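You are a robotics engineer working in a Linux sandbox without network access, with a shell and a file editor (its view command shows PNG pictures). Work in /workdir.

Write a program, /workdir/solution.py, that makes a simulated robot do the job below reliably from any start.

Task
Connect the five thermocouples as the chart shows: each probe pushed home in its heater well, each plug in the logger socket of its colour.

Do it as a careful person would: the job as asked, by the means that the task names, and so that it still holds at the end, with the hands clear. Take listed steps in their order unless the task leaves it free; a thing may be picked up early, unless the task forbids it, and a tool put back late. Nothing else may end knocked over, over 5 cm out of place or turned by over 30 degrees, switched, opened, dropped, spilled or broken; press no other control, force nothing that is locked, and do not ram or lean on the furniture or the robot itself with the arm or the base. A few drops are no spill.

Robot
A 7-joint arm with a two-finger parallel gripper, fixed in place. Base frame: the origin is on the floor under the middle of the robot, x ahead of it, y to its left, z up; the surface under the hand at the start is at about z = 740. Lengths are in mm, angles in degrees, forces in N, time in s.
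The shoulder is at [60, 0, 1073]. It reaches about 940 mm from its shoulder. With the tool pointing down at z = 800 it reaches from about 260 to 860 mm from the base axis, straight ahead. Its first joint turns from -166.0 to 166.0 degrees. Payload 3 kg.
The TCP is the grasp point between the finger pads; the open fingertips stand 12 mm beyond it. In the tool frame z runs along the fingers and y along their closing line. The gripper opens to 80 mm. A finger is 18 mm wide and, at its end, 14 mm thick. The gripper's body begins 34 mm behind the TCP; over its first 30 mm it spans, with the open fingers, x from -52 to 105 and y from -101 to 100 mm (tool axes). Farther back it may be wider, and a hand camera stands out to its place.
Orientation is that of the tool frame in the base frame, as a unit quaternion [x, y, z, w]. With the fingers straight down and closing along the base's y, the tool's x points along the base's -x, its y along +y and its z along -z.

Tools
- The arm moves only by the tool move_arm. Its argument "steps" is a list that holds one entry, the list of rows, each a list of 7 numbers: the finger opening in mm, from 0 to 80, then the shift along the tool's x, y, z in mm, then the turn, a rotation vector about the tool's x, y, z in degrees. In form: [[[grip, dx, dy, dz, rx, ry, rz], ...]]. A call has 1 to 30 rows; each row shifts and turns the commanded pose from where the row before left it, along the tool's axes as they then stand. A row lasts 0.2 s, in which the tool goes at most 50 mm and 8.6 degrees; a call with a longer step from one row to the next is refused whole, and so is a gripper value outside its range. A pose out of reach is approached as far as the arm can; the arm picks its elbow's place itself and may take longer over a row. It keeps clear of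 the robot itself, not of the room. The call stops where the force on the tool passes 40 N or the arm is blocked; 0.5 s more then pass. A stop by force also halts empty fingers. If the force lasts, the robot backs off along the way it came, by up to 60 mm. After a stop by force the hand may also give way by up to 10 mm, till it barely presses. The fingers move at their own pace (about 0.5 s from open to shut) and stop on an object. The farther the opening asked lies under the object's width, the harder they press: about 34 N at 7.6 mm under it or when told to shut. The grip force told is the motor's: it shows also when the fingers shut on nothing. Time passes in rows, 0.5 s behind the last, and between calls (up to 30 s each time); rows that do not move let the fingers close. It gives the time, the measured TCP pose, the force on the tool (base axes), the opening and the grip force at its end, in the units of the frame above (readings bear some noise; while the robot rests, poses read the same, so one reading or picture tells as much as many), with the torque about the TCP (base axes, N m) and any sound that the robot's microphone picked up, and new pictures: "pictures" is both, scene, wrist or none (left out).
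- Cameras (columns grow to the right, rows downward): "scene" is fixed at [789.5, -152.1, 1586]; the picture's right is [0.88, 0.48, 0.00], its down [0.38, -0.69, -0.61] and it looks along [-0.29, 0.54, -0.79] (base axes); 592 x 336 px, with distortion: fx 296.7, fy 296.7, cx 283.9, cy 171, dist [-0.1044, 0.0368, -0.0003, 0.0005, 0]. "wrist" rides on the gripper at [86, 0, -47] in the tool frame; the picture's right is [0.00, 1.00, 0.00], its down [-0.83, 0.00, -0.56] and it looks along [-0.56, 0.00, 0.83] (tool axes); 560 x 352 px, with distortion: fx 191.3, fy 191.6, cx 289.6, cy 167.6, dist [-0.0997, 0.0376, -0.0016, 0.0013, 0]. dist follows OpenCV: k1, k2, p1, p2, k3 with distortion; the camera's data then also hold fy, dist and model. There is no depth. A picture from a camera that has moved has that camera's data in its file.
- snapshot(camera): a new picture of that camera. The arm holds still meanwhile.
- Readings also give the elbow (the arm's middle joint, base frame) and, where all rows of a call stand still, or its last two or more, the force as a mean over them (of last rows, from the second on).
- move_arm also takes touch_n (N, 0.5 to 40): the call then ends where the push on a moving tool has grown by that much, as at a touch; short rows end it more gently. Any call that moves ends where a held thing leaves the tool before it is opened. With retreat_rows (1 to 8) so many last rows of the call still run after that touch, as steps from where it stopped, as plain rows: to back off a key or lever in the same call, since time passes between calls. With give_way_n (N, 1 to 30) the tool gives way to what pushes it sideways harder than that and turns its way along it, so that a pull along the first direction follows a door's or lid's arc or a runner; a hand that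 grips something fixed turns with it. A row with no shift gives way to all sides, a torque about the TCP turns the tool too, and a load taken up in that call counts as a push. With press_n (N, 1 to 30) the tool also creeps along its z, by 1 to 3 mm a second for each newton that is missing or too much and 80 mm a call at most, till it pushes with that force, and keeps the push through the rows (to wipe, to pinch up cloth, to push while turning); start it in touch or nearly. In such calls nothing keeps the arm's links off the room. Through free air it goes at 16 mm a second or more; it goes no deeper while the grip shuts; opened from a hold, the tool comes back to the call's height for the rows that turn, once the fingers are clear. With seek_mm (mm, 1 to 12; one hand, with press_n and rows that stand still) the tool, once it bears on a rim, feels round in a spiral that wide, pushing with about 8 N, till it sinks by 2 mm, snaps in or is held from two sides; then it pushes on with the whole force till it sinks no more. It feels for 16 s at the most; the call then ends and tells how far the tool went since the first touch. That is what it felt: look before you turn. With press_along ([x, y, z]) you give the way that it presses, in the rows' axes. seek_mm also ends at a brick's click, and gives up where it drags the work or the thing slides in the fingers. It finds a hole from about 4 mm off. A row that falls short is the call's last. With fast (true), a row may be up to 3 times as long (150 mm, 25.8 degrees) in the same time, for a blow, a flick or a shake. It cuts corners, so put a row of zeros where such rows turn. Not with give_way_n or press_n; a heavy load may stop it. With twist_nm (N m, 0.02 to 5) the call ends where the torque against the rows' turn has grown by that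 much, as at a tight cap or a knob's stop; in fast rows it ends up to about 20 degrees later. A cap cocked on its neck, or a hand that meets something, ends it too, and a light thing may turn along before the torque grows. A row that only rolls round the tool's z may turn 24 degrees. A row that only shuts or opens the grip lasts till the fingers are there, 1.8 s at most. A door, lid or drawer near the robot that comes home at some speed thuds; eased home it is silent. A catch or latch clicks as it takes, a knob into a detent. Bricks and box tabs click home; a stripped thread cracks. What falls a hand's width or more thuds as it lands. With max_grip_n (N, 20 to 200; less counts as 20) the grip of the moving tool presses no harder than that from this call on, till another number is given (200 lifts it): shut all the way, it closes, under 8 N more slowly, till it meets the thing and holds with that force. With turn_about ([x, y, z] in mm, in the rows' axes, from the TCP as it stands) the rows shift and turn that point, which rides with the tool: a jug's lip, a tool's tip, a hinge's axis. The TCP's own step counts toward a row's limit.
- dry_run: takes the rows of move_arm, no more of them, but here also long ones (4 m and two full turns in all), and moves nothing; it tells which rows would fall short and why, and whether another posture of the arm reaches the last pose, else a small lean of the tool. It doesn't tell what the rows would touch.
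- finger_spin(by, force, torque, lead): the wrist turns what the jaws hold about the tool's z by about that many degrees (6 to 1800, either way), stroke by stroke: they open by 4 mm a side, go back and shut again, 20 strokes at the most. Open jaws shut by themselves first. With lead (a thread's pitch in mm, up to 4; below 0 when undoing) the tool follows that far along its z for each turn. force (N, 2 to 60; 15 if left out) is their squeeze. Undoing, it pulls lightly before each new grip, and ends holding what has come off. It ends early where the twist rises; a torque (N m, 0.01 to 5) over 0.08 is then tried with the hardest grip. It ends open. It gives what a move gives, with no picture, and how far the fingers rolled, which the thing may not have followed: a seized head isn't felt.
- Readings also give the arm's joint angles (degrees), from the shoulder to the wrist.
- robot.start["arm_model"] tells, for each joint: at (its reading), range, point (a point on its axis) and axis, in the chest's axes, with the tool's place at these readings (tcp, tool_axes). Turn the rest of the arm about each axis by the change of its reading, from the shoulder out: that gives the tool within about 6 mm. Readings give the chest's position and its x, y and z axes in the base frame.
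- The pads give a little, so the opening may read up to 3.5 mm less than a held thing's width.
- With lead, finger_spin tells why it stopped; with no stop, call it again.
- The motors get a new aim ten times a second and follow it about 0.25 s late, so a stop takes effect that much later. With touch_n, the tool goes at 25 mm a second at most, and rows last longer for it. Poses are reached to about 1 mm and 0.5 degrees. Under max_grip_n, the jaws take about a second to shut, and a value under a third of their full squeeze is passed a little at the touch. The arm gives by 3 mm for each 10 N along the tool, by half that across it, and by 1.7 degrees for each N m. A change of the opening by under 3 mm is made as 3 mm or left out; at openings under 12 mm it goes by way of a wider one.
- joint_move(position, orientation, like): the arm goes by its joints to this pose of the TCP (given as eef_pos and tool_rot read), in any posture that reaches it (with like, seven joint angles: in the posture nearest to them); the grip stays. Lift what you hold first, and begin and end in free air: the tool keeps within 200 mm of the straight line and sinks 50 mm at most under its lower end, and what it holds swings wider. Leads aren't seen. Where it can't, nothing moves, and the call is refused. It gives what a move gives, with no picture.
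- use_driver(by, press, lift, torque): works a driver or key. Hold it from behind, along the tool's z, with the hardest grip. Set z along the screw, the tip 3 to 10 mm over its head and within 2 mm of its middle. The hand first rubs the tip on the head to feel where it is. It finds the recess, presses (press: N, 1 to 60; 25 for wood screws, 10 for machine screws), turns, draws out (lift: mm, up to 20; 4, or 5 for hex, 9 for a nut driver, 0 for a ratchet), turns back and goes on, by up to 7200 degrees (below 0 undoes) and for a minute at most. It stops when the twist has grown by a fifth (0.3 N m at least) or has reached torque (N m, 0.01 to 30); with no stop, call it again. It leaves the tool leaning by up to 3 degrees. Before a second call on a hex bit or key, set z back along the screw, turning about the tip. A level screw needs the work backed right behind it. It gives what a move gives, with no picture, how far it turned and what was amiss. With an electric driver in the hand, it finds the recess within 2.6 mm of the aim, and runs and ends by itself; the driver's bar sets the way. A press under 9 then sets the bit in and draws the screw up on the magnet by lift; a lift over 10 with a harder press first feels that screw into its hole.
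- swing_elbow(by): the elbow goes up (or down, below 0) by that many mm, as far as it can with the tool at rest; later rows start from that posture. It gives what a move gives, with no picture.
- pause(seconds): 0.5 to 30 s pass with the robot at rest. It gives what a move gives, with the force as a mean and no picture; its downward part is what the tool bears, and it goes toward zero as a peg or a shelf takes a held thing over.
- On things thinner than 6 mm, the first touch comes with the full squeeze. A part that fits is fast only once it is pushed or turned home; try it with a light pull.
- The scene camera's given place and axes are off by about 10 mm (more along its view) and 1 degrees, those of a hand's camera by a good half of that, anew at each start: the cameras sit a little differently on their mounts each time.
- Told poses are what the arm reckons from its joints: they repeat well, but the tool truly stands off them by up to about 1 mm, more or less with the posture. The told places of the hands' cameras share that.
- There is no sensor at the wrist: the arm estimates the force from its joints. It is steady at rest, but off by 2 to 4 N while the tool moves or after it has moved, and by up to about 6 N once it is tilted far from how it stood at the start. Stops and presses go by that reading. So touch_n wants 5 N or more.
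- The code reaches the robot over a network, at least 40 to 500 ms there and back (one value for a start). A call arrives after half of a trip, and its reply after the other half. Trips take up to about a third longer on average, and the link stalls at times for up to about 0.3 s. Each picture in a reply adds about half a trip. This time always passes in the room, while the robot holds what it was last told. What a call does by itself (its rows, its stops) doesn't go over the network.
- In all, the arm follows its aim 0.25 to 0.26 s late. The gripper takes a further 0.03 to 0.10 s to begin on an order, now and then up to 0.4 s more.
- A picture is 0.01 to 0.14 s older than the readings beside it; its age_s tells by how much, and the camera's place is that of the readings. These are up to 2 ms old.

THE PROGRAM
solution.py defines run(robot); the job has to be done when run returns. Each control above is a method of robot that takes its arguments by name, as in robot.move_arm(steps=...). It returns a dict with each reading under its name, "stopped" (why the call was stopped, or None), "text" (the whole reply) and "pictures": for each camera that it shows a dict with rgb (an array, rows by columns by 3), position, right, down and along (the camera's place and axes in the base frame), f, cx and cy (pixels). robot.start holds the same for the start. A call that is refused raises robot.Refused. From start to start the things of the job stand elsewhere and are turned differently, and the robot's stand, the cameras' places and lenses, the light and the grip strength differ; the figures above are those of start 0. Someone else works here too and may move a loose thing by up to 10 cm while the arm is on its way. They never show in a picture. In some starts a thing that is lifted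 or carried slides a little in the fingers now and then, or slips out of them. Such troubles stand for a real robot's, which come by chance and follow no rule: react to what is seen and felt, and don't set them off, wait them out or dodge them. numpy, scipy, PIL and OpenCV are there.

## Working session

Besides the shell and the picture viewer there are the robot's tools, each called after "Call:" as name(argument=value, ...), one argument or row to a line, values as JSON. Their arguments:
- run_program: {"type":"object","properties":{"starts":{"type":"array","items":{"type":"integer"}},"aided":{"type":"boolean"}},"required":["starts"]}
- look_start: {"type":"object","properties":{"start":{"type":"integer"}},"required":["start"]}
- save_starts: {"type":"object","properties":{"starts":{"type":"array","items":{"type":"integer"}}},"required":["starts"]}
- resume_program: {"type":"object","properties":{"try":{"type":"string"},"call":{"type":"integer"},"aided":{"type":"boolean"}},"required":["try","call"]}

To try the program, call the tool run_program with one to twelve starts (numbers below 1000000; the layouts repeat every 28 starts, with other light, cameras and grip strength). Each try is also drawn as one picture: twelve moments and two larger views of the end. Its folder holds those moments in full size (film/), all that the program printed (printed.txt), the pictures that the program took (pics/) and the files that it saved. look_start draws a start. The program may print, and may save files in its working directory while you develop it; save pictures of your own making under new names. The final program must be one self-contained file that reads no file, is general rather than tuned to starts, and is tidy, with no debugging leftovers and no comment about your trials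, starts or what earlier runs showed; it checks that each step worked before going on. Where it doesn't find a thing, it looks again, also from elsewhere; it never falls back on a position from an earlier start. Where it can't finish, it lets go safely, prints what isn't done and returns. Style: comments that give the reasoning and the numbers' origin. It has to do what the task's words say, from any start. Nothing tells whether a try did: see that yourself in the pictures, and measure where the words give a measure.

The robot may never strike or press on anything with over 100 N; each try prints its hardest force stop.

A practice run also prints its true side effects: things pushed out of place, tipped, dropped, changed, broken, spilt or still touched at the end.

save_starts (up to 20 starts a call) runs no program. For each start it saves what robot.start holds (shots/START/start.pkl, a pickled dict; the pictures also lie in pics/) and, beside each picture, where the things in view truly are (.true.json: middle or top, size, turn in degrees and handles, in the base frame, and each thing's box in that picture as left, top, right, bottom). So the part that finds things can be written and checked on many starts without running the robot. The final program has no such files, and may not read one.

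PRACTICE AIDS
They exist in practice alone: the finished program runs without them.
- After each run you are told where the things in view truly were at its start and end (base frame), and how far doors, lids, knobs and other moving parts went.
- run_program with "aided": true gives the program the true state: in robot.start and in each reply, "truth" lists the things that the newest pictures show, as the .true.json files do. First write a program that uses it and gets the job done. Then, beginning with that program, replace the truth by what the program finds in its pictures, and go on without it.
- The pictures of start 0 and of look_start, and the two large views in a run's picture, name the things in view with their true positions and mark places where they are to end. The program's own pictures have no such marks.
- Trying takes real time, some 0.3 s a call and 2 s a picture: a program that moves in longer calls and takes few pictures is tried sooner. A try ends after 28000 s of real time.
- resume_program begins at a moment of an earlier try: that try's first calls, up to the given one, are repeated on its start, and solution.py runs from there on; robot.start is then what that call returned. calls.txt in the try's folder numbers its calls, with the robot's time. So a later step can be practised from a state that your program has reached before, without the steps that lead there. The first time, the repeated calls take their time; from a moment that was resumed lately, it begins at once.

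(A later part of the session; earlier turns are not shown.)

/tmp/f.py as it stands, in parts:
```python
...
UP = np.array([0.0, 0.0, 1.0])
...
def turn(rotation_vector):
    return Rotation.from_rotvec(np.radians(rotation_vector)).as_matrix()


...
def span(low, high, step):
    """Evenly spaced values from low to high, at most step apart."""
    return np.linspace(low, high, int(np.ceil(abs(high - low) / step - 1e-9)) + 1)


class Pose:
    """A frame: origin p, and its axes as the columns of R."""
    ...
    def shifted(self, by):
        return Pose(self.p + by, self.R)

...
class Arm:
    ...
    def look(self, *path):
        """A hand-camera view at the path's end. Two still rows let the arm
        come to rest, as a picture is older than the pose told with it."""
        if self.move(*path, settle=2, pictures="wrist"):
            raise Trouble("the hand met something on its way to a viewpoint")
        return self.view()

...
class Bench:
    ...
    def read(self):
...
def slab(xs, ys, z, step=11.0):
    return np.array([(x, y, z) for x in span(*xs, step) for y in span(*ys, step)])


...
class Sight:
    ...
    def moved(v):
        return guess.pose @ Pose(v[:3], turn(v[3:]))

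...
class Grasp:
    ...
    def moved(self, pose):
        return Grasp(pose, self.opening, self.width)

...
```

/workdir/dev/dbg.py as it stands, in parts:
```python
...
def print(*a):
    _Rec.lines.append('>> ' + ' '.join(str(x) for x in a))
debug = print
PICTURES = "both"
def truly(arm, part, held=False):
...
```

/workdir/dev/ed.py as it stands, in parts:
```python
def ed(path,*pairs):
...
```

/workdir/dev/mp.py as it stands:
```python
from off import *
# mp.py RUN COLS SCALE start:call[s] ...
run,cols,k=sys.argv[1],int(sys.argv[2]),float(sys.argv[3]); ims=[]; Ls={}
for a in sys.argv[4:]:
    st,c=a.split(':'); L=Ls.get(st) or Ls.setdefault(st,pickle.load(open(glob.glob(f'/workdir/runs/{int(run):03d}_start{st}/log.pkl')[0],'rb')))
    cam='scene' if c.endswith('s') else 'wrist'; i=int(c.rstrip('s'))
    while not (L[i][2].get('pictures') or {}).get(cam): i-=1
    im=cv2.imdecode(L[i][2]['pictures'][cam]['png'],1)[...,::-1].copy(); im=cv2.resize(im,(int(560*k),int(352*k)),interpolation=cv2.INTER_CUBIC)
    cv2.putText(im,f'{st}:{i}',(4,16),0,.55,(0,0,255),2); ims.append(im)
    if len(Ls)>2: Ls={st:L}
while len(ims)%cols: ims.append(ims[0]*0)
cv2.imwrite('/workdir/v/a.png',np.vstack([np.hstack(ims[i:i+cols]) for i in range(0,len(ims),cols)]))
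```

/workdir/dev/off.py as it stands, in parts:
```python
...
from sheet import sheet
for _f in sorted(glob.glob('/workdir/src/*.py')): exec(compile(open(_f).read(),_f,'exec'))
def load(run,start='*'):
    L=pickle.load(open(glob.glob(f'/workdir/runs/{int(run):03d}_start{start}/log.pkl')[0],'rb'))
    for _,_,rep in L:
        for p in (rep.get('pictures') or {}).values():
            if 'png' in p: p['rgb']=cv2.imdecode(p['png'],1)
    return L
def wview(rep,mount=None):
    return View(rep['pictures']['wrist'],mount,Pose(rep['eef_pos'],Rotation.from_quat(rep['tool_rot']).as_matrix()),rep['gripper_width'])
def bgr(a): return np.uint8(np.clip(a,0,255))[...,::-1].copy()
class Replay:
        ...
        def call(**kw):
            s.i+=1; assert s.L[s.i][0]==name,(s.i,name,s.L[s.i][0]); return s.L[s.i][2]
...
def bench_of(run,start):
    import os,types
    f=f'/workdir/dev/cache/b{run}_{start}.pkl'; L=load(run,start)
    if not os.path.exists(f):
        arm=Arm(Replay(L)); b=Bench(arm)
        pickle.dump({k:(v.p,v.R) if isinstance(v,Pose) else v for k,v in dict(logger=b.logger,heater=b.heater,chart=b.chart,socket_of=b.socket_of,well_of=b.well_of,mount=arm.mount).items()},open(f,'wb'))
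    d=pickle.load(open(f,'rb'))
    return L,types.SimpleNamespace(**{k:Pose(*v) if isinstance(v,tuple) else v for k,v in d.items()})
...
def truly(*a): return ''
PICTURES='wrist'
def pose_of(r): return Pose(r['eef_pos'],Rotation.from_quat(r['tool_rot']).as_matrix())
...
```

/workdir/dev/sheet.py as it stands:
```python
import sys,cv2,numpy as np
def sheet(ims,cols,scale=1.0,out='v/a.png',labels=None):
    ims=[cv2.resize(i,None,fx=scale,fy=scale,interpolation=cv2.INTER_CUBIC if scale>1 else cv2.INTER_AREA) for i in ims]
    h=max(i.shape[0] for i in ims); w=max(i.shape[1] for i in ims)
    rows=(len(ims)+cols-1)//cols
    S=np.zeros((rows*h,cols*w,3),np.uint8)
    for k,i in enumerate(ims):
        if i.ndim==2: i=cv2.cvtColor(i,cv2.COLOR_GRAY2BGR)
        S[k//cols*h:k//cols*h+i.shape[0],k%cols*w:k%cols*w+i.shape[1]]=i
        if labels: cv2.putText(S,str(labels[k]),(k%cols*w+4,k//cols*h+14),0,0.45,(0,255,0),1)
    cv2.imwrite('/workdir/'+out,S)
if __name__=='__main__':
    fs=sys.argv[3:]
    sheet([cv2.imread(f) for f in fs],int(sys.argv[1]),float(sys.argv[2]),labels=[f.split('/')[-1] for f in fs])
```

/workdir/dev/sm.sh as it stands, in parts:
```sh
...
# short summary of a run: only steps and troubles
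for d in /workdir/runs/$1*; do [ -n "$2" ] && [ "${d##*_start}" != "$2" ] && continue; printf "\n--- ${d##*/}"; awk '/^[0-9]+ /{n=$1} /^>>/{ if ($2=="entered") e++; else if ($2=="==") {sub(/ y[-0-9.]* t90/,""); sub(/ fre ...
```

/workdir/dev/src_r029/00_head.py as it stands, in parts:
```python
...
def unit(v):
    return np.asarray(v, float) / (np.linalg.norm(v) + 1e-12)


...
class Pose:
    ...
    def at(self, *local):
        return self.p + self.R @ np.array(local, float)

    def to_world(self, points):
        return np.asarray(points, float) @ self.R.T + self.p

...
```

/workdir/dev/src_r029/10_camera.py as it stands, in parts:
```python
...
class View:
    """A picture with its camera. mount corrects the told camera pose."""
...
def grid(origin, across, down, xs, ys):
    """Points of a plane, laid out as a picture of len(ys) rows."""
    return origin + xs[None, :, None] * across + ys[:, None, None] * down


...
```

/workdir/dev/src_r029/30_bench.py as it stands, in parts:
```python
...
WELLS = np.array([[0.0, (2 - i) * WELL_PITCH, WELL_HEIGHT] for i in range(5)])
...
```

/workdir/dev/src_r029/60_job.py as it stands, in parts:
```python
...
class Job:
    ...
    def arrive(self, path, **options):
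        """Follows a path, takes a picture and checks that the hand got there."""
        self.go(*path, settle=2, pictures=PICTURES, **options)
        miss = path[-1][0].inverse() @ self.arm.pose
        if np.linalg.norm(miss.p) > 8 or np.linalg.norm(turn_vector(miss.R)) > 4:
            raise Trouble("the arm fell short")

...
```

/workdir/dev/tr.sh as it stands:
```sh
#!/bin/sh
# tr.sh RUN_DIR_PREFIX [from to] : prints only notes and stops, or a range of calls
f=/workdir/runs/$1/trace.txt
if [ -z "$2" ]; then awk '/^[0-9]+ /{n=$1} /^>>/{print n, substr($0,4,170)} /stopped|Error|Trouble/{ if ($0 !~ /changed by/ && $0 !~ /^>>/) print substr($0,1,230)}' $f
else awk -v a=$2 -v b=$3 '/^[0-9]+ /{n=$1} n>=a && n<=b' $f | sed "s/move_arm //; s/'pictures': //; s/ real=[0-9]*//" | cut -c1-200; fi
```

```bash
cd /workdir/dev; cat > final.py <<'EOF'
import glob,re,sys,ast
s=''.join(open(f).read() for f in sorted(glob.glob('/workdir/src/*.py')))
s=re.sub(r'^ *debug\(.*\)\n','',s,flags=re.M)
s=s.replace(', pictures=SPARE','').replace('pictures=PICTURES','pictures="wrist"')
assert not re.search(r'debug|truly\(|PICTURES|SPARE|"truth"',s)
ast.parse(s)
for i,l in enumerate(s.split('\n'),1):
    if len(l)>120: print(i,len(l),l.strip()[:140])
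open(sys.argv[1],'w').write(s)
EOF
grep -n "PICTURES" ../src/*.py | cut -c1-150; python3 final.py /tmp/f.py; wc -l /tmp/f.py; python3 -m pyflakes /tmp/f.py 2>&1 | head; cat ../src/00_head.py | head -60
```

```text
../src/60_job.py:42:        self.go(*path, settle=2, pictures=PICTURES, **options)
../src/60_job.py:166:        self.go(arm.pose.shifted(UP * HOVER), step=12, settle=2, pictures=PICTURES)
../src/60_job.py:175:        self.arm.set_grip(0, pictures=PICTURES)
../src/60_job.py:193:        self.arm.move(self.arm.pose.shifted(-self.arm.pose.z * HOVER), step=12, settle=2, pictures=PICTURES)
../src/60_job.py:298:        bears = arm.move(beyond, step=1.5, touch_n=22, pictures=PICTURES)
../src/60_job.py:320:        self.go(before, step=10, touch_n=SNAG_FORCE, pictures=PICTURES)
../src/60_job.py:380:                 step=2, swing=6, twist_nm=1.0, settle=2, pictures=PICTURES)
1674 122 put = grasp.moved(Pose(middle, turn(UP * (change - skew)) @ levelling) @ grasp.pose.shifted(-part.pose.p))
1897 127 space = foot + np.concatenate([slab((-10 - max(z - 10, 0), 10), (-9, 9), z, 1.5) for z in span(2, 36, 2)]) @ heater.R.T
1975 /tmp/f.py
python3.13: No module named pyflakes
"""Connect five thermocouples: plugs into the logger, probes into the heater.

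Lengths are in mm, angles in degrees, forces in N.
"""
import itertools

import cv2
import numpy as np
from scipy.optimize import least_squares, linear_sum_assignment
from scipy.spatial import cKDTree
from scipy.spatial.transform import Rotation

UP = np.array([0.0, 0.0, 1.0])

# From the robot's description.
TABLE_Z = 740.0
SHOULDER = np.array([60.0, 0.0, 1073.0])
CAMERA_IN_TOOL = np.array([86.0, 0.0, -47.0])
FINGER_TIP = 12.0          # the fingertips stand this far beyond the TCP
FINGER_HALF_WIDTH = 9.0

# Sizes of the equipment, triangulated from hand-camera pictures.
LOGGER_SIZE = (77.0, 256.0, 58.0)      # depth, width, height
SOCKET_PITCH, SOCKET_HEIGHT, PIN_GAP = 47.0, 36.0, 11.1
WELL_PITCH, WELL_HEIGHT = 42.0, 88.3
WELLS_BEHIND_FACE = 136.0              # only centres the search for the wells
TABLE_EDGE = -180.0                    # the bench top ends this far before the logger
CHART_TILT = 28.0
CHART_ROWS = 211.0 - 39.5 * np.arange(5)          # up the board from its foot
CHART_LEAD, CHART_DIGIT, CHART_SOCKET = -143.0, -25.0, 119.0   # columns

# Hues of the lead colours once the grey bench is made neutral.
HUES = {"yellow": 48.0, "orange": 23.0, "blue": 214.0, "purple": 271.0}
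HUE_RANGES = {"yellow": 13.0, "orange": 13.0, "blue": 17.0, "purple": 28.0}
SATURATIONS = {"yellow": 0.55, "orange": 0.55, "blue": 0.48, "purple": 0.36}
COLOURS = ("black",) + tuple(HUES)
MIN_MATCH = 0.5            # true outlines score 0.5 to 0.9
MIN_IMPRINT = 0.62         # a plug's print, read the right way round, scores more


class Trouble(Exception):
    """A step did not work; the caller looks again and tries another way."""


# ---------------------------------------------------------------- geometry

def unit(v):
    return np.asarray(v, float) / (np.linalg.norm(v) + 1e-12)


def level(azimuth):
    """Horizontal unit vector."""
    a = np.radians(azimuth)
    return np.array([np.cos(a), np.sin(a), 0.0])


def azimuth_of(v):
    return float(np.degrees(np.arctan2(v[1], v[0])))
```

```bash
cd /workdir/dev; sed -i -e '166s/PICTURES/SPARE/;175s/PICTURES/SPARE/;298s/PICTURES/SPARE/;320s/PICTURES/SPARE/;380s/PICTURES/SPARE/' ../src/60_job.py; sed -i 's/^PICTURES = "both"/PICTURES, SPARE = "both", "none"/' dbg.py; sed -i "s/^PICTURES='wrist'/PICTURES=SPARE='wrist'/" off.py; cat > p1.py <<'EOF'
from ed import ed
ed('60','''                put = grasp.moved(Pose(middle, turn(UP * (change - skew)) @ levelling) @ grasp.pose.shifted(-part.pose.p))
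''','''                motion = Pose(middle, turn(UP * (change - skew)) @ levelling)
                put = grasp.moved(motion @ grasp.pose.shifted(-part.pose.p))
''','''        space = foot + np.concatenate([slab((-10 - max(z - 10, 0), 10), (-9, 9), z, 1.5) for z in span(2, 36, 2)]) @ heater.R.T
''','''        layers = [slab((-10 - max(z - 10, 0), 10), (-9, 9), z, 1.5) for z in span(2, 36, 2)]
        space = foot + np.concatenate(layers) @ heater.R.T
''')
EOF
python3 p1.py; python3 final.py /tmp/f.py; ./build.sh; rm -rf src_r029; cp -r ../src src_r029
```

```text
(no output)
```

Call:
run_program(
  starts=[27,12,1,8,4,7,13,18],
  aided=true,
)

```text
start 27: the program ran to its end; ended at 1196 s after 418 calls; force stops 0; side effects: none; picture: runs/029_start27/film.png
truly, at the start (base frame, mm): yellow thermocouple lead middle [838.0, 90.0, 742.0]; thermocouple plug middle [841.0, 226.0, 746.0], turned -10.0 degrees; thermocouple probe middle [885.0, 223.0, 747.0], turned -10.0 degrees; black thermocouple lead middle [352.0, 542.0, 742.0]; thermocouple plug middle [483.0, 580.0, 746.0], turned -65.0 degrees; thermocouple probe middle [469.0, 622.0, 747.0], turned -65.0 degrees; blue thermocouple lead middle [190.0, 641.0, 742.0]; thermocouple plug middle [318.0, 688.0, 746.0], turned -61.0 degrees; thermocouple probe middle [301.0, 729.0, 747.0], turned -61.0 degrees; purple thermocouple lead middle [749.0, 184.0, 742.0]; thermocouple plug middle [779.0, 317.0, 746.0], turned -22.0 degrees; thermocouple probe middle [822.0, 305.0, 747.0], turned -22.0 degrees; orange thermocouple lead middle [393.0, 667.0, 742.0]; thermocouple plug middle [525.0, 701.0, 746.0], turned -67.0 degrees; thermocouple probe middle [512.0, 743.0, 747.0], turned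 -67.0 degrees
truly, at the end (base frame, mm): yellow thermocouple lead middle [606.0, 420.0, 816.0]; thermocouple plug middle [502.0, 466.0, 776.0], turned -45.0 degrees; thermocouple probe middle [704.0, 474.0, 837.0], turned 106.0 degrees; black thermocouple lead middle [525.0, 518.0, 805.0]; thermocouple plug middle [536.0, 432.0, 776.0], turned -45.0 degrees; thermocouple probe middle [615.0, 563.0, 837.0], turned -95.0 degrees; blue thermocouple lead middle [625.0, 437.0, 828.0]; thermocouple plug middle [569.0, 399.0, 776.0], turned -45.0 degrees; thermocouple probe middle [733.0, 445.0, 837.0], turned 138.0 degrees; purple thermocouple lead middle [660.0, 392.0, 837.0]; thermocouple plug middle [602.0, 366.0, 776.0], turned -45.0 degrees; thermocouple probe middle [644.0, 534.0, 837.0], turned 135.0 degrees; orange thermocouple lead middle [606.0, 424.0, 819.0]; thermocouple plug middle [635.0, 333.0, 776.0], turned -45.0 degrees; thermocouple probe middle [674.0, 504.0, 837.0], turned 59.0 degrees
>> All five thermocouples are connected. real 2577

start 12: the program ran to its end; ended at 1752 s after 657 calls; force stops 1, the hardest at 45 N; side effects: none; picture: runs/029_start12/film.png
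truly, at the start (base frame, mm): yellow thermocouple lead middle [782.0, 29.0, 742.0]; thermocouple plug middle [790.0, 165.0, 746.0], turned -12.0 degrees; thermocouple probe middle [834.0, 161.0, 747.0], turned -12.0 degrees; black thermocouple lead middle [334.0, 420.0, 742.0]; thermocouple plug middle [435.0, 512.0, 746.0], turned -38.0 degrees; thermocouple probe middle [406.0, 542.0, 747.0], turned -42.0 degrees; blue thermocouple lead middle [233.0, 538.0, 742.0]; thermocouple plug middle [287.0, 663.0, 746.0], turned -14.0 degrees; thermocouple probe middle [246.0, 678.0, 747.0], turned -14.0 degrees; purple thermocouple lead middle [756.0, 190.0, 742.0]; thermocouple plug middle [794.0, 321.0, 746.0], turned -25.0 degrees; thermocouple probe middle [836.0, 307.0, 747.0], turned -25.0 degrees; orange thermocouple lead middle [365.0, 554.0, 742.0]; thermocouple plug middle [487.0, 617.0, 746.0], turned -54.0 degrees; thermocouple probe middle [465.0, 655.0, 747.0], turned -54.0 degrees
truly, at the end (base frame, mm): yellow thermocouple lead middle [567.0, 382.0, 815.0]; thermocouple plug middle [467.0, 430.0, 776.0], turned -45.0 degrees; thermocouple probe middle [668.0, 439.0, 837.0], turned 134.0 degrees; black thermocouple lead middle [497.0, 495.0, 797.0]; thermocouple plug middle [500.0, 397.0, 776.0], turned -45.0 degrees; thermocouple probe middle [579.0, 528.0, 837.0], turned 135.0 degrees; blue thermocouple lead middle [583.0, 402.0, 827.0]; thermocouple plug middle [533.0, 364.0, 776.0], turned -45.0 degrees; thermocouple probe middle [698.0, 410.0, 837.0], turned 135.0 degrees; purple thermocouple lead middle [616.0, 360.0, 827.0]; thermocouple plug middle [566.0, 331.0, 776.0], turned -45.0 degrees; thermocouple probe middle [609.0, 499.0, 837.0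], turned 134.0 degrees; orange thermocouple lead middle [553.0, 384.0, 812.0]; thermocouple plug middle [600.0, 297.0, 776.0], turned -45.0 degrees; thermocouple probe middle [638.0, 469.0, 837.0], turned 164.0 degrees
>> Not home: orange probe real 2975

start 1: the program ran to its end; ended at 1177 s after 413 calls; force stops 0; side effects: none; picture: runs/029_start1/film.png
truly, at the start (base frame, mm): yellow thermocouple lead middle [569.0, 83.0, 742.0]; thermocouple plug middle [610.0, 213.0, 746.0], turned -27.0 degrees; thermocouple probe middle [652.0, 198.0, 747.0], turned -27.0 degrees; black thermocouple lead middle [151.0, 481.0, 741.0]; thermocouple plug middle [271.0, 547.0, 746.0], turned -52.0 degrees; thermocouple probe middle [247.0, 585.0, 747.0], turned -52.0 degrees; blue thermocouple lead middle [99.0, 676.0, 742.0]; thermocouple plug middle [200.0, 766.0, 746.0], turned -39.0 degrees; thermocouple probe middle [169.0, 798.0, 747.0], turned -39.0 degrees; purple thermocouple lead middle [533.0, 274.0, 742.0]; thermocouple plug middle [623.0, 376.0, 746.0], turned -50.0 degrees; thermocouple probe middle [655.0, 345.0, 747.0], turned -50.0 degrees; orange thermocouple lead middle [246.0, 667.0, 742.0]; thermocouple plug middle [339.0, 769.0, 746.0], turned -29.0 degrees; thermocouple probe middle [303.0, 795.0, 747.0], turned -29.0 degrees
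truly, at the end (base frame, mm): yellow thermocouple lead middle [427.0, 444.0, 813.0]; thermocouple plug middle [326.0, 501.0, 776.0], turned -45.0 degrees; thermocouple probe middle [527.0, 510.0, 837.0], turned 137.0 degrees; black thermocouple lead middle [355.0, 565.0, 797.0]; thermocouple plug middle [359.0, 468.0, 776.0], turned -45.0 degrees; thermocouple probe middle [438.0, 599.0, 837.0], turned 142.0 degrees; blue thermocouple lead middle [442.0, 500.0, 827.0]; thermocouple plug middle [392.0, 435.0, 776.0], turned -45.0 degrees; thermocouple probe middle [556.0, 480.0, 837.0], turned 138.0 degrees; purple thermocouple lead middle [387.0, 494.0, 823.0]; thermocouple plug middle [425.0, 401.0, 776.0], turned -45.0 degrees; thermocouple probe middle [467.0, 569.0, 837.0], turned 135.0 degrees; orange thermocouple lead middle [416.0, 470.0, 815.0]; thermocouple plug middle [458.0, 368.0, 776.0], turned -45.0 degrees; thermocouple probe middle [497.0, 539.0, 841.0], turned -175.0 degrees
>> Not home: orange probe real 2675

start 8: the program ran to its end; ended at 1048 s after 361 calls; force stops 1, the hardest at 40 N; side effects: none; picture: runs/029_start8/film.png
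truly, at the start (base frame, mm): yellow thermocouple lead middle [579.0, 107.0, 742.0]; thermocouple plug middle [600.0, 242.0, 746.0], turned -18.0 degrees; thermocouple probe middle [643.0, 233.0, 747.0], turned -18.0 degrees; black thermocouple lead middle [152.0, 487.0, 742.0]; thermocouple plug middle [262.0, 573.0, 746.0], turned -56.0 degrees; thermocouple probe middle [228.0, 599.0, 747.0], turned -44.0 degrees; blue thermocouple lead middle [283.0, 725.0, 747.0]; thermocouple plug middle [391.0, 787.0, 746.0], turned -10.0 degrees; thermocouple probe middle [349.0, 799.0, 747.0], turned -10.0 degrees; purple thermocouple lead middle [586.0, 294.0, 742.0]; thermocouple plug middle [662.0, 405.0, 746.0], turned -39.0 degrees; thermocouple probe middle [699.0, 381.0, 747.0], turned -39.0 degrees; orange thermocouple lead middle [149.0, 608.0, 742.0]; thermocouple plug middle [246.0, 703.0, 746.0], turned -38.0 degrees; thermocouple probe middle [214.0, 734.0, 747.0], turned -36.0 degrees
truly, at the end (base frame, mm): yellow thermocouple lead middle [428.0, 456.0, 818.0]; thermocouple plug middle [325.0, 501.0, 776.0], turned -45.0 degrees; thermocouple probe middle [527.0, 510.0, 837.0], turned 34.0 degrees; black thermocouple lead middle [356.0, 566.0, 798.0]; thermocouple plug middle [358.0, 468.0, 776.0], turned -45.0 degrees; thermocouple probe middle [437.0, 599.0, 837.0], turned 136.0 degrees; blue thermocouple lead middle [445.0, 482.0, 831.0]; thermocouple plug middle [392.0, 435.0, 776.0], turned -45.0 degrees; thermocouple probe middle [556.0, 480.0, 837.0], turned 138.0 degrees; purple thermocouple lead middle [482.0, 430.0, 830.0]; thermocouple plug middle [425.0, 401.0, 776.0], turned -45.0 degrees; thermocouple probe middle [467.0, 569.0, 837.0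], turned 138.0 degrees; orange thermocouple lead middle [425.0, 456.0, 817.0]; thermocouple plug middle [458.0, 368.0, 776.0], turned -45.0 degrees; thermocouple probe middle [497.0, 540.0, 837.0], turned 159.0 degrees
>> All five thermocouples are connected. real 2141

start 4: the program ran to its end; ended at 1045 s after 376 calls; force stops 1, the hardest at 46 N; side effects: none; picture: runs/029_start4/film.png
truly, at the start (base frame, mm): yellow thermocouple lead middle [834.0, 134.0, 742.0]; thermocouple plug middle [828.0, 270.0, 746.0], turned -7.0 degrees; thermocouple probe middle [872.0, 270.0, 747.0], turned -7.0 degrees; black thermocouple lead middle [364.0, 590.0, 742.0]; thermocouple plug middle [483.0, 656.0, 746.0], turned -52.0 degrees; thermocouple probe middle [460.0, 694.0, 747.0], turned -52.0 degrees; blue thermocouple lead middle [183.0, 630.0, 743.0]; thermocouple plug middle [282.0, 723.0, 746.0], turned -41.0 degrees; thermocouple probe middle [251.0, 755.0, 747.0], turned -37.0 degrees; purple thermocouple lead middle [522.0, 159.0, 740.0]; thermocouple plug middle [624.0, 249.0, 746.0], turned -58.0 degrees; thermocouple probe middle [652.0, 215.0, 747.0], turned -58.0 degrees; orange thermocouple lead middle [211.0, 583.0, 743.0]; thermocouple plug middle [336.0, 644.0, 746.0], turned -57.0 degrees; thermocouple probe middle [311.0, 677.0, 747.0], turned -53.0 degrees
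truly, at the end (base frame, mm): yellow thermocouple lead middle [535.0, 416.0, 817.0]; thermocouple plug middle [432.0, 465.0, 776.0], turned -43.0 degrees; thermocouple probe middle [633.0, 475.0, 837.0], turned 135.0 degrees; black thermocouple lead middle [462.0, 529.0, 795.0]; thermocouple plug middle [465.0, 432.0, 776.0], turned -45.0 degrees; thermocouple probe middle [544.0, 564.0, 837.0], turned 136.0 degrees; blue thermocouple lead middle [514.0, 435.0, 814.0]; thermocouple plug middle [498.0, 400.0, 776.0], turned -45.0 degrees; thermocouple probe middle [662.0, 445.0, 837.0], turned 90.0 degrees; purple thermocouple lead middle [499.0, 466.0, 823.0]; thermocouple plug middle [531.0, 366.0, 776.0], turned -45.0 degrees; thermocouple probe middle [573.0, 534.0, 837.0], turned 136.0 degrees; orange thermocouple lead middle [546.0, 428.0, 827.0]; thermocouple plug middle [564.0, 333.0, 776.0], turned -45.0 degrees; thermocouple probe middle [603.0, 504.0, 837.0], turned -75.0 degrees
>> All five thermocouples are connected. real 2478

start 7: the program ran to its end; ended at 1842 s after 787 calls; force stops 2, the hardest at 55 N; side effects: none; picture: runs/029_start7/film.png
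truly, at the start (base frame, mm): yellow thermocouple lead middle [627.0, 31.0, 744.0]; thermocouple plug middle [731.0, 118.0, 746.0], turned -58.0 degrees; thermocouple probe middle [760.0, 84.0, 747.0], turned -60.0 degrees; black thermocouple lead middle [280.0, 425.0, 743.0]; thermocouple plug middle [400.0, 490.0, 746.0], turned -53.0 degrees; thermocouple probe middle [377.0, 528.0, 747.0], turned -50.0 degrees; blue thermocouple lead middle [301.0, 618.0, 742.0]; thermocouple plug middle [428.0, 674.0, 746.0], turned -43.0 degrees; thermocouple probe middle [400.0, 708.0, 747.0], turned -43.0 degrees; purple thermocouple lead middle [594.0, 27.0, 744.0]; thermocouple plug middle [604.0, 161.0, 746.0], turned -17.0 degrees; thermocouple probe middle [649.0, 158.0, 747.0], turned -15.0 degrees; orange thermocouple lead middle [234.0, 447.0, 743.0]; thermocouple plug middle [320.0, 554.0, 746.0], turned -33.0 degrees; thermocouple probe middle [283.0, 578.0, 747.0], turned -26.0 degrees
truly, at the end (base frame, mm): yellow thermocouple lead middle [507.0, 312.0, 814.0]; thermocouple plug middle [396.0, 359.0, 776.0], turned -44.0 degrees; thermocouple probe middle [598.0, 369.0, 837.0], turned 132.0 degrees; black thermocouple lead middle [449.0, 375.0, 825.0]; thermocouple plug middle [429.0, 326.0, 776.0], turned -45.0 degrees; thermocouple probe middle [508.0, 457.0, 837.0], turned -13.0 degrees; blue thermocouple lead middle [515.0, 356.0, 828.0]; thermocouple plug middle [463.0, 293.0, 776.0], turned -45.0 degrees; thermocouple probe middle [627.0, 339.0, 837.0], turned 154.0 degrees; purple thermocouple lead middle [483.0, 315.0, 825.0]; thermocouple plug middle [496.0, 260.0, 776.0], turned -45.0 degrees; thermocouple probe middle [538.0, 428.0, 837.0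], turned 74.0 degrees; orange thermocouple lead middle [482.0, 319.0, 814.0]; thermocouple plug middle [529.0, 227.0, 776.0], turned -45.0 degrees; thermocouple probe middle [568.0, 398.0, 841.0], turned -174.0 degrees
>> Not home: orange probe real 4480

start 13: the program ran to its end; ended at 950 s after 339 calls; force stops 0; side effects: none; picture: runs/029_start13/film.png
truly, at the start (base frame, mm): yellow thermocouple lead middle [688.0, 205.0, 744.0]; thermocouple plug middle [801.0, 278.0, 746.0], turned -59.0 degrees; thermocouple probe middle [825.0, 242.0, 747.0], turned -69.0 degrees; black thermocouple lead middle [378.0, 603.0, 742.0]; thermocouple plug middle [502.0, 662.0, 746.0], turned -55.0 degrees; thermocouple probe middle [481.0, 701.0, 747.0], turned -55.0 degrees; blue thermocouple lead middle [133.0, 745.0, 742.0]; thermocouple plug middle [270.0, 741.0, 746.0], turned -82.0 degrees; thermocouple probe middle [269.0, 786.0, 747.0], turned -82.0 degrees; purple thermocouple lead middle [644.0, 226.0, 742.0]; thermocouple plug middle [716.0, 342.0, 746.0], turned -43.0 degrees; thermocouple probe middle [752.0, 316.0, 747.0], turned -45.0 degrees; orange thermocouple lead middle [280.0, 604.0, 742.0]; thermocouple plug middle [384.0, 692.0, 746.0], turned -41.0 degrees; thermocouple probe middle [354.0, 724.0, 747.0], turned -41.0 degrees
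truly, at the end (base frame, mm): yellow thermocouple lead middle [568.0, 455.0, 814.0]; thermocouple plug middle [467.0, 501.0, 776.0], turned -45.0 degrees; thermocouple probe middle [668.0, 510.0, 837.0], turned 131.0 degrees; black thermocouple lead middle [498.0, 564.0, 794.0]; thermocouple plug middle [500.0, 468.0, 776.0], turned -45.0 degrees; thermocouple probe middle [579.0, 599.0, 837.0], turned 134.0 degrees; blue thermocouple lead middle [585.0, 475.0, 827.0]; thermocouple plug middle [533.0, 434.0, 776.0], turned -45.0 degrees; thermocouple probe middle [698.0, 480.0, 837.0], turned 136.0 degrees; purple thermocouple lead middle [530.0, 495.0, 821.0]; thermocouple plug middle [567.0, 401.0, 776.0], turned -45.0 degrees; thermocouple probe middle [609.0, 569.0, 837.0], turned 135.0 degrees; orange thermocouple lead middle [572.0, 454.0, 820.0]; thermocouple plug middle [600.0, 368.0, 776.0], turned -45.0 degrees; thermocouple probe middle [639.0, 539.0, 837.0], turned 134.0 degrees
>> All five thermocouples are connected. real 2069

start 18: the program ran to its end; ended at 1411 s after 443 calls; force stops 0; side effects: none; picture: runs/029_start18/film.png
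truly, at the start (base frame, mm): yellow thermocouple lead middle [689.0, 169.0, 744.0]; thermocouple plug middle [804.0, 241.0, 746.0], turned -67.0 degrees; thermocouple probe middle [826.0, 203.0, 747.0], turned -68.0 degrees; black thermocouple lead middle [272.0, 442.0, 742.0]; thermocouple plug middle [389.0, 511.0, 746.0], turned -50.0 degrees; thermocouple probe middle [365.0, 548.0, 747.0], turned -50.0 degrees; blue thermocouple lead middle [433.0, 617.0, 742.0]; thermocouple plug middle [533.0, 708.0, 746.0], turned -12.0 degrees; thermocouple probe middle [491.0, 722.0, 747.0], turned -12.0 degrees; purple thermocouple lead middle [666.0, 184.0, 744.0]; thermocouple plug middle [724.0, 309.0, 746.0], turned -33.0 degrees; thermocouple probe middle [763.0, 287.0, 747.0], turned -36.0 degrees; orange thermocouple lead middle [299.0, 591.0, 742.0]; thermocouple plug middle [404.0, 677.0, 746.0], turned -42.0 degrees; thermocouple probe middle [375.0, 710.0, 747.0], turned -42.0 degrees
truly, at the end (base frame, mm): yellow thermocouple lead middle [564.0, 374.0, 811.0]; thermocouple plug middle [467.0, 430.0, 776.0], turned -44.0 degrees; thermocouple probe middle [668.0, 439.0, 837.0], turned 138.0 degrees; black thermocouple lead middle [496.0, 489.0, 812.0]; thermocouple plug middle [500.0, 397.0, 776.0], turned -45.0 degrees; thermocouple probe middle [579.0, 528.0, 837.0], turned -119.0 degrees; blue thermocouple lead middle [577.0, 397.0, 830.0]; thermocouple plug middle [533.0, 364.0, 776.0], turned -45.0 degrees; thermocouple probe middle [698.0, 410.0, 837.0], turned 135.0 degrees; purple thermocouple lead middle [606.0, 408.0, 829.0]; thermocouple plug middle [567.0, 331.0, 776.0], turned -45.0 degrees; thermocouple probe middle [608.0, 498.0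, 840.0], turned -89.0 degrees; orange thermocouple lead middle [571.0, 410.0, 822.0]; thermocouple plug middle [600.0, 297.0, 776.0], turned -45.0 degrees; thermocouple probe middle [638.0, 469.0, 837.0], turned -15.0 degrees
>> Not home: purple probe real 3110
```

```bash
cd /workdir/dev; cat > pr.sh <<'EOF'
#!/bin/sh
# pr.sh RUN START... : the probes' seating in brief
r=$1; shift
for s in "$@"; do printf -- "--- $s"; awk '/^[0-9]+ /{n=$1} /twist_nm/{printf " | %d TURN", n} /^>> ==.*probe/{p=1} p && /^>>/ && $2!="held" && $2!="hover" && $2!="shift" && $2!="inspect" && !($2=="well" && $5<60) && $2!="entered" && $2!="pressed" && $NF!="t90" || /^>> ==.*probe/{ if ($2=="==") printf "\n%d %s:", n, $3; else if ($2=="pushed") printf " | %d push %s", n, $3; else if ($2=="out") {o=$3; sub(/.*T\[ */,""); printf " o%s/%s", o, -$1} else printf " | %d %s", n, substr($0,4,60)}' /workdir/runs/${r}_start$s/trace.txt | sed 's/  */ /g' | grep -v ':$' | cut -c1-${W:-520}; done
EOF
chmod +x pr.sh; ./pr.sh 029 1 7 18 12 27 4 8
```

```text
--- 1
164 yellow: | 187 push -0.3 o-0.2/0
196 blue: | 214 push -0.0 o0.2/0
243 orange: | 253 orange probe: the arm fell short
265 orange: | 279 push 4.3 o3.5/3 | 289 TURN o4.2/4 | 300 TURN o4.8/5 | 311 TURN o3.8/4 | 322 TURN o4.2/4
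329 purple: | 342 push 0.6 o1.0/0
370 black: | 384 push -0.2 o-0.5/0 o4.0/4 o4.0/4 o3.8/4 | 413 Not home: orange probe
--- 7
179 yellow: | 192 push -0.1 o-0.5/0
203 blue: | 217 push 0.5 o0.2/0
265 orange: | 277 push 2.9 o3.5/3 | 287 TURN | 288 orange probe: the hand was stopped in row 15: the force on t | 288 while laying it back: there is no free way for the hand
317 purple: | 330 push 1.2 o0.2/0
542 black: o-1.2/0 o3.2/3 | 571 TURN o3.5/4 | 582 TURN o2.8/3 | 591 TURN o4.0/4
750 black: | 766 push 0.2 o-0.5/0 o-1.0/0 o3.8/4 o-1.0/0 o-0.8/0 o4.2/4 o-0.8/0 | 787 Not home: orange probe
--- 18
170 orange: | 223 push 3.7 o2.8/3 | 232 TURN o-0.2/0
241 yellow: | 254 push 0.8 o-0.8/0 | 260 well purple orange 100 [-1. -9. 9.] | 267 TURN o-0.2/0
296 purple: | 309 push 4.1 o2.8/3 | 318 TURN o3.5/3 | 331 TURN o3.2/3 | 340 TURN o5.5/5 | 349 TURN o3.2/3
376 blue: | 390 push 1.2 o-0.8/0
397 black: | 409 push 3.9 o2.2/3 | 418 TURN o-1.2/0 o3.2/3 o3.2/3 o3.2/3 | 443 Not home: purple probe
--- 12
185 yellow: | 198 push 0.0 o-0.2/0
209 blue: | 222 push -0.6 o-0.2/0
269 orange: | 282 push 0.6 | 283 orange probe: the hand was stopped in row 11: the force on t | 283 while laying it back: there is no free way for the hand | 312 orange probe: it is nowhere to be seen
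317 purple: | 330 push 1.1 o-0.2/0
339 black: | 353 push -0.2 o-0.2/0 | 387 orange probe: it is nowhere to be seen | 413 orange probe: it is nowhere to be seen | 448 orange probe: it is nowhere to be seen | 474 orange probe: it is nowhere to be seen | 504 orange probe: it is nowhere to be seen | 530 orange probe: it is nowhere to be seen | 567 orange probe: it is nowhere to be seen | 593 orange probe: it is nowhere to be seen | 623 orange probe: it is nowhere to be seen | 649 orange probe: it is nowhere to be seen | 657 Not home: orange probe
--- 27
237 yellow: | 250 push -1.8 o-0.2/0
259 blue: | 272 push -1.7 o-0.5/0
321 orange: | 334 push 0.4 o2.5/2 | 343 TURN o0.2/0 | 349 well purple orange 75 [-12. -8. 17.] | 354 TURN o-0.8/0
363 purple: | 376 push -1.3 o-0.2/0
385 black: | 398 push 3.0 o3.2/3 | 407 TURN o-1.2/0 o-0.5/0 | 418 All five thermocouples are connected.
--- 4
210 yellow: | 222 push 1.0 o-0.2/0
231 blue: | 244 push -0.6 o-0.2/0
272 orange: | 285 push -1.0 o-0.5/0
312 purple: | 325 push 0.7 o0.0/0
352 black: | 366 push -0.3 o-0.8/0 | 376 All five thermocouples are connected.
--- 8
192 yellow: | 205 push -0.5 o-0.5/0
234 blue: | 252 push 23.6 o0.0/0 | 258 well orange yellow 94 [-18. -9. 30.] | 263 TURN o-0.2/0
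274 orange: | 287 push -1.9 o-0.5/0
298 purple: | 311 push 0.2 o0.8/0
337 black: | 351 push -1.4 o-0.8/0 | 361 All five thermocouples are connected.
```

```bash
cd /workdir/dev; f() { ./tr.sh 029_start$1 $2 $3 | grep -v '^>>' | sed 's/q=\[[^]]*\]//; s/t=[0-9.]* //; s/{[^}]*press_n[^}]*}/PRESS/' | cut -c1-150; echo; }; grep -E "^(282|283|284|285) " ../runs/029_start12/trace.txt | sed 's/.* p=/p=/' ; grep -E "^(286|287|288|289) " ../runs/029_start7/trace.txt | sed 's/.* p=/p=/';  echo; grep -hE "twist_nm|press_n" ../runs/029_start1/trace.txt | sed 's/ .* p=/ p=/; s/q=.*\]//' | sed -n 3,11p; rm -f ../v/a.png; python3 mp.py 29 3 1.1 1:282 1:293 1:304 1:315 1:326 7:280 18:312 18:322 18:353
```

```text
p=[631.5, 462.9, 855.5] F=[0.8, 0.1, -0.2] w=12.6 q=[31, 44, 4, 108, -15, -18, 5] snap stopped in row 23: the force on the tool changed by as much as was ask
p=[631.6, 463.1, 842.8] F=[2.4, 0.7, -1.0] w=12.9 q=[32, 46, 3, 107, -14, -21, 5]  stopped in row 11: the force on the tool passed its limit at 45 N (the
p=[631.6, 463.1, 842.8] F=[2.0, 0.9, -2.2] w=12.9 q=[32, 46, 3, 107, -14, -21, 5]  
p=[632.7, 462.2, 843.0] F=[0.9, 0.0, -0.2] w=24.5 q=[32, 46, 3, 107, -14, -21, 5]  
p=[566.9, 396.8, 871.9] F=[-1.0, 0.4, 1.4] w=12.7 q=[30, 31, 8, 105, -6, 43, -3]  
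p=[568.1, 397.3, 880.6] F=[2.8, -0.1, -0.7] w=12.7 q=[15, 32, 24, 105, -18, 46, -95]  
p=[567.7, 397.9, 868.9] F=[-2.7, -2.4, 3.0] w=13.5 q=[15, 34, 24, 105, -19, 45, -95] snap stopped in row 15: the force on the tool passed its limit at 55 N (the
p=[567.8, 398.2, 868.4] F=[-0.5, -1.2, 2.3] w=13.5 q=[15, 34, 24, 105, -19, 44, -95]  stopped in row 2: the force on the tool changed by as much as was aske

280 p=[492.8, 535.0, 859.2] F=[0.4, -4.2, 30.3] w=12.7   
289 p=[494.2, 540.9, 879.7] F=[-1.2, 1.6, -0.5] w=13.0   
290 p=[494.1, 541.9, 869.1] F=[-1.2, -3.9, 28.7] w=13.0  snap 
300 p=[497.1, 539.3, 884.0] F=[1.0, -0.8, 0.3] w=12.7   
301 p=[497.1, 539.8, 872.9] F=[0.3, -5.0, 23.0] w=12.7   
311 p=[496.6, 539.5, 881.4] F=[0.9, 0.3, 1.8] w=13.0   
312 p=[497.7, 540.4, 870.2] F=[-1.5, -3.7, 29.7] w=13.0   
322 p=[496.7, 539.9, 881.4] F=[2.1, -1.2, 1.1] w=12.7   
323 p=[496.6, 540.2, 868.1] F=[-1.7, -4.6, 30.8] w=13.4   
```

View /workdir/v/a.png

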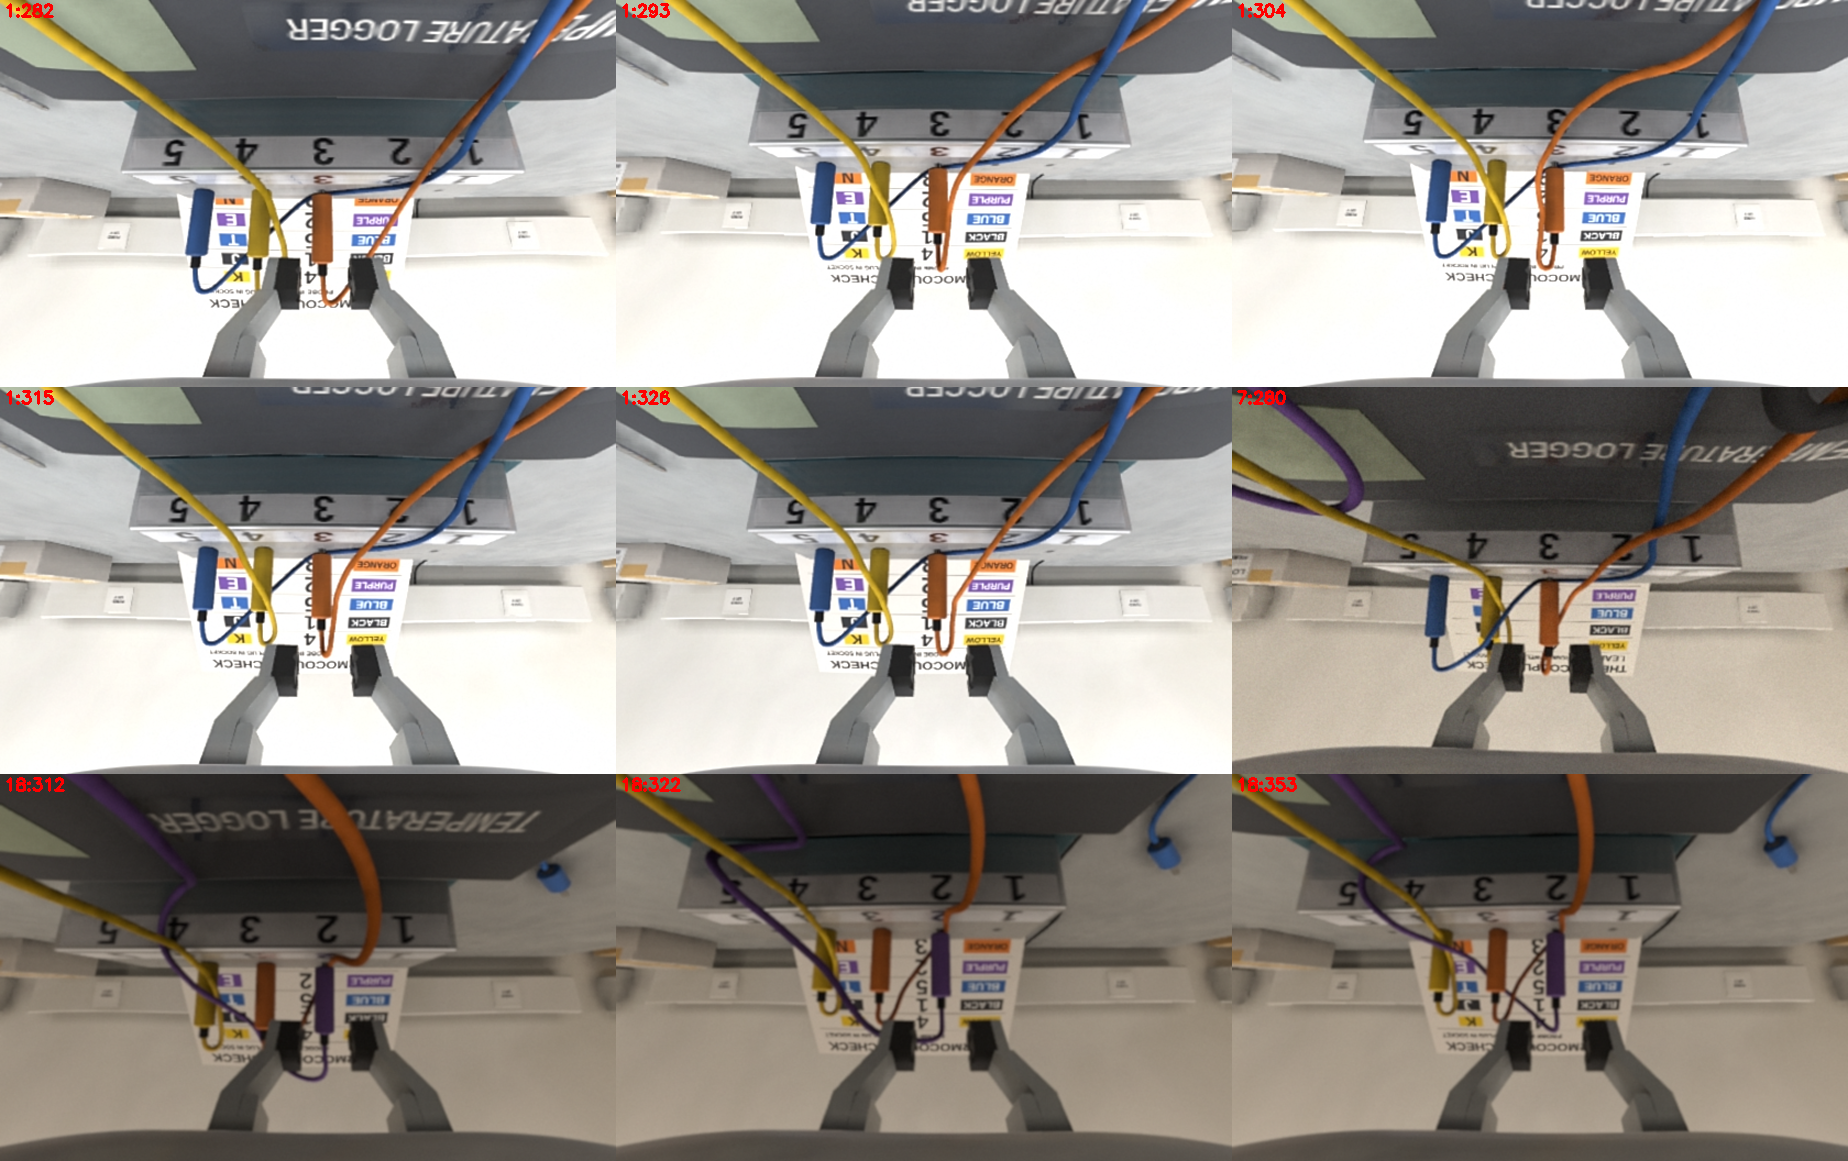

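```bash
cd /workdir/dev; grep -n "def delivery" -A34 ../src/50_plan.py | cut -d- -f2-; for s in 1 7 18; do ./tr.sh 029_start$s | grep -E "^[0-9]+ (well|held)" | awk '$1>200 && $1<312' | cut -c1-50 | sed 's/  */ /g; s/ T\[.*//' | tr '\n' '|'; echo; done; cat t23.py | head -20
```

```text
329:    def delivery(self, start, held):
        """The path that brings a lifted part to just before its seat."""
        logger, seat, side = self.bench.logger, self.seat(*held.key), self.side(start[0].p)
        before = (seat.pose @ held.pose.inverse()).shifted(-seat.pose.x * (held.shape.nose + 20))
        if held.shape is PROBE:
            before = before.shifted(-logger.x * 50)
        path = self.route(start, (before, winding(before)), 2 * held.shape.half[1], held)
        if held.shape is PROBE and (held.key in self.snagged or self.may_hook(held.colour, start[0].p)):
            # An arc of 300 mm about its plug lifts the whole cable, in front of the other plugs.
            plug = self.seat(held.colour, PLUG).tail
            low, high = (upright_stop(plug + logger.R @ place, start[1] + share * (winding(before) - start[1]))
                         for place, share in (((-65, side * 250, 160), 0.35), ((-85, side * 80, 275), 0.7)))
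            return self.route(start, low, 2 * held.shape.half[1], held) + [high] + path[-2:]
        earlier = [part for (colour, _), part in self.loose.items() if colour not in self.unplugged()]
        if held.shape is PLUG and (held.key in self.snagged or side in [self.side(part.pose.p) for part in earlier]):
            # Drawn along the table, the loop would catch on the leads before it.
            # So it is peeled off the table first, and laid down on top of them.
            for i, height in enumerate((PEEL_HEIGHT, PEEL_HEIGHT / 2)[:len(path) - 2]):
                pose, heading = path[i]
                path[i] = pose.shifted(UP * max(TABLE_Z + height - pose.p[2], 0)), heading
        return path


203 held|206 held|220 well orange yellow 0 False|233 held|250 held|272 held|275 held|
210 held|213 held|224 well orange yellow 0 False|237 held|257 held|271 held|273 held|293 well purple orange 0 False|309 held|
238 well yellow orange 0 False|248 held|250 held|260 well purple orange 100 [-1. -9. 9.]|275 well purple orange 0 False|288 held|303 held|305 held|
from off import *
# rectified zooms: t23.py RUN COLS HALF start:call:u:v ...
ims=[];lab=[];k=None; cols,h=int(sys.argv[2]),int(sys.argv[3])
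for a in sys.argv[4:]:
    st,c,u,v=map(int,a.split(':'))
    if k!=st: L,b=bench_of(int(sys.argv[1]),st); k=st
    while not (L[c][2].get('pictures') or {}).get('wrist'): c-=1
    fr=b.logger; xs=np.linspace(-h,h,1600//cols)
    im=wview(L[c][2],b.mount).at(grid(fr.at(u,v,4),-fr.y,-fr.x,xs,xs*0.8)[:, :])
    ims.append(cv2.resize(bgr(im*1.25),(len(xs),int(len(xs)*.8)))); lab.append(f'{st}:{c}')
sheet(ims,cols,1,labels=lab)
```

```bash
cd /workdir/dev; cat > t38.py <<'EOF'
from off import *
# zooms on the heater: t38.py RUN COLS start:call[s] ...
ims=[];lab=[];k=None; cols=int(sys.argv[2])
for a in sys.argv[3:]:
    cam='scene' if a.endswith('s') else 'wrist'; w=list(map(int,a.rstrip('s').split(':'))); run,st,c=w if len(w)==3 else [int(sys.argv[1])]+w
    if k!=(run,st):
        k=(run,st)
        try: L,b=bench_of(run,st)
        except Exception: b=bench_of(int(sys.argv[1]),st)[1]; L=load(run,st)
    while not (L[c][2].get('pictures') or {}).get(cam): c-=1
    fr=b.heater; W=1600//cols; xs=np.linspace(-150,150,W); ys=np.linspace(-130,110,int(W*.8))
    v=wview(L[c][2],b.mount) if cam=='wrist' else View(L[c][2]['pictures']['scene'])
    mid=fr.to_world(WELLS[2]); down=unit(np.cross(mid-v.pose.p,-fr.y))
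    ims.append(bgr(v.at(grid(mid,-fr.y,down,xs,ys))*1.1)); lab.append(f'{st}:{c}')
sheet(ims,cols,1,labels=lab)
EOF
rm -f ../v/a.png; python3 t38.py 29 4 1:217 1:220 1:275 1:282 7:220 7:224 7:273 7:280 18:260 18:275 18:305 18:312
```

```text
(no output)
```

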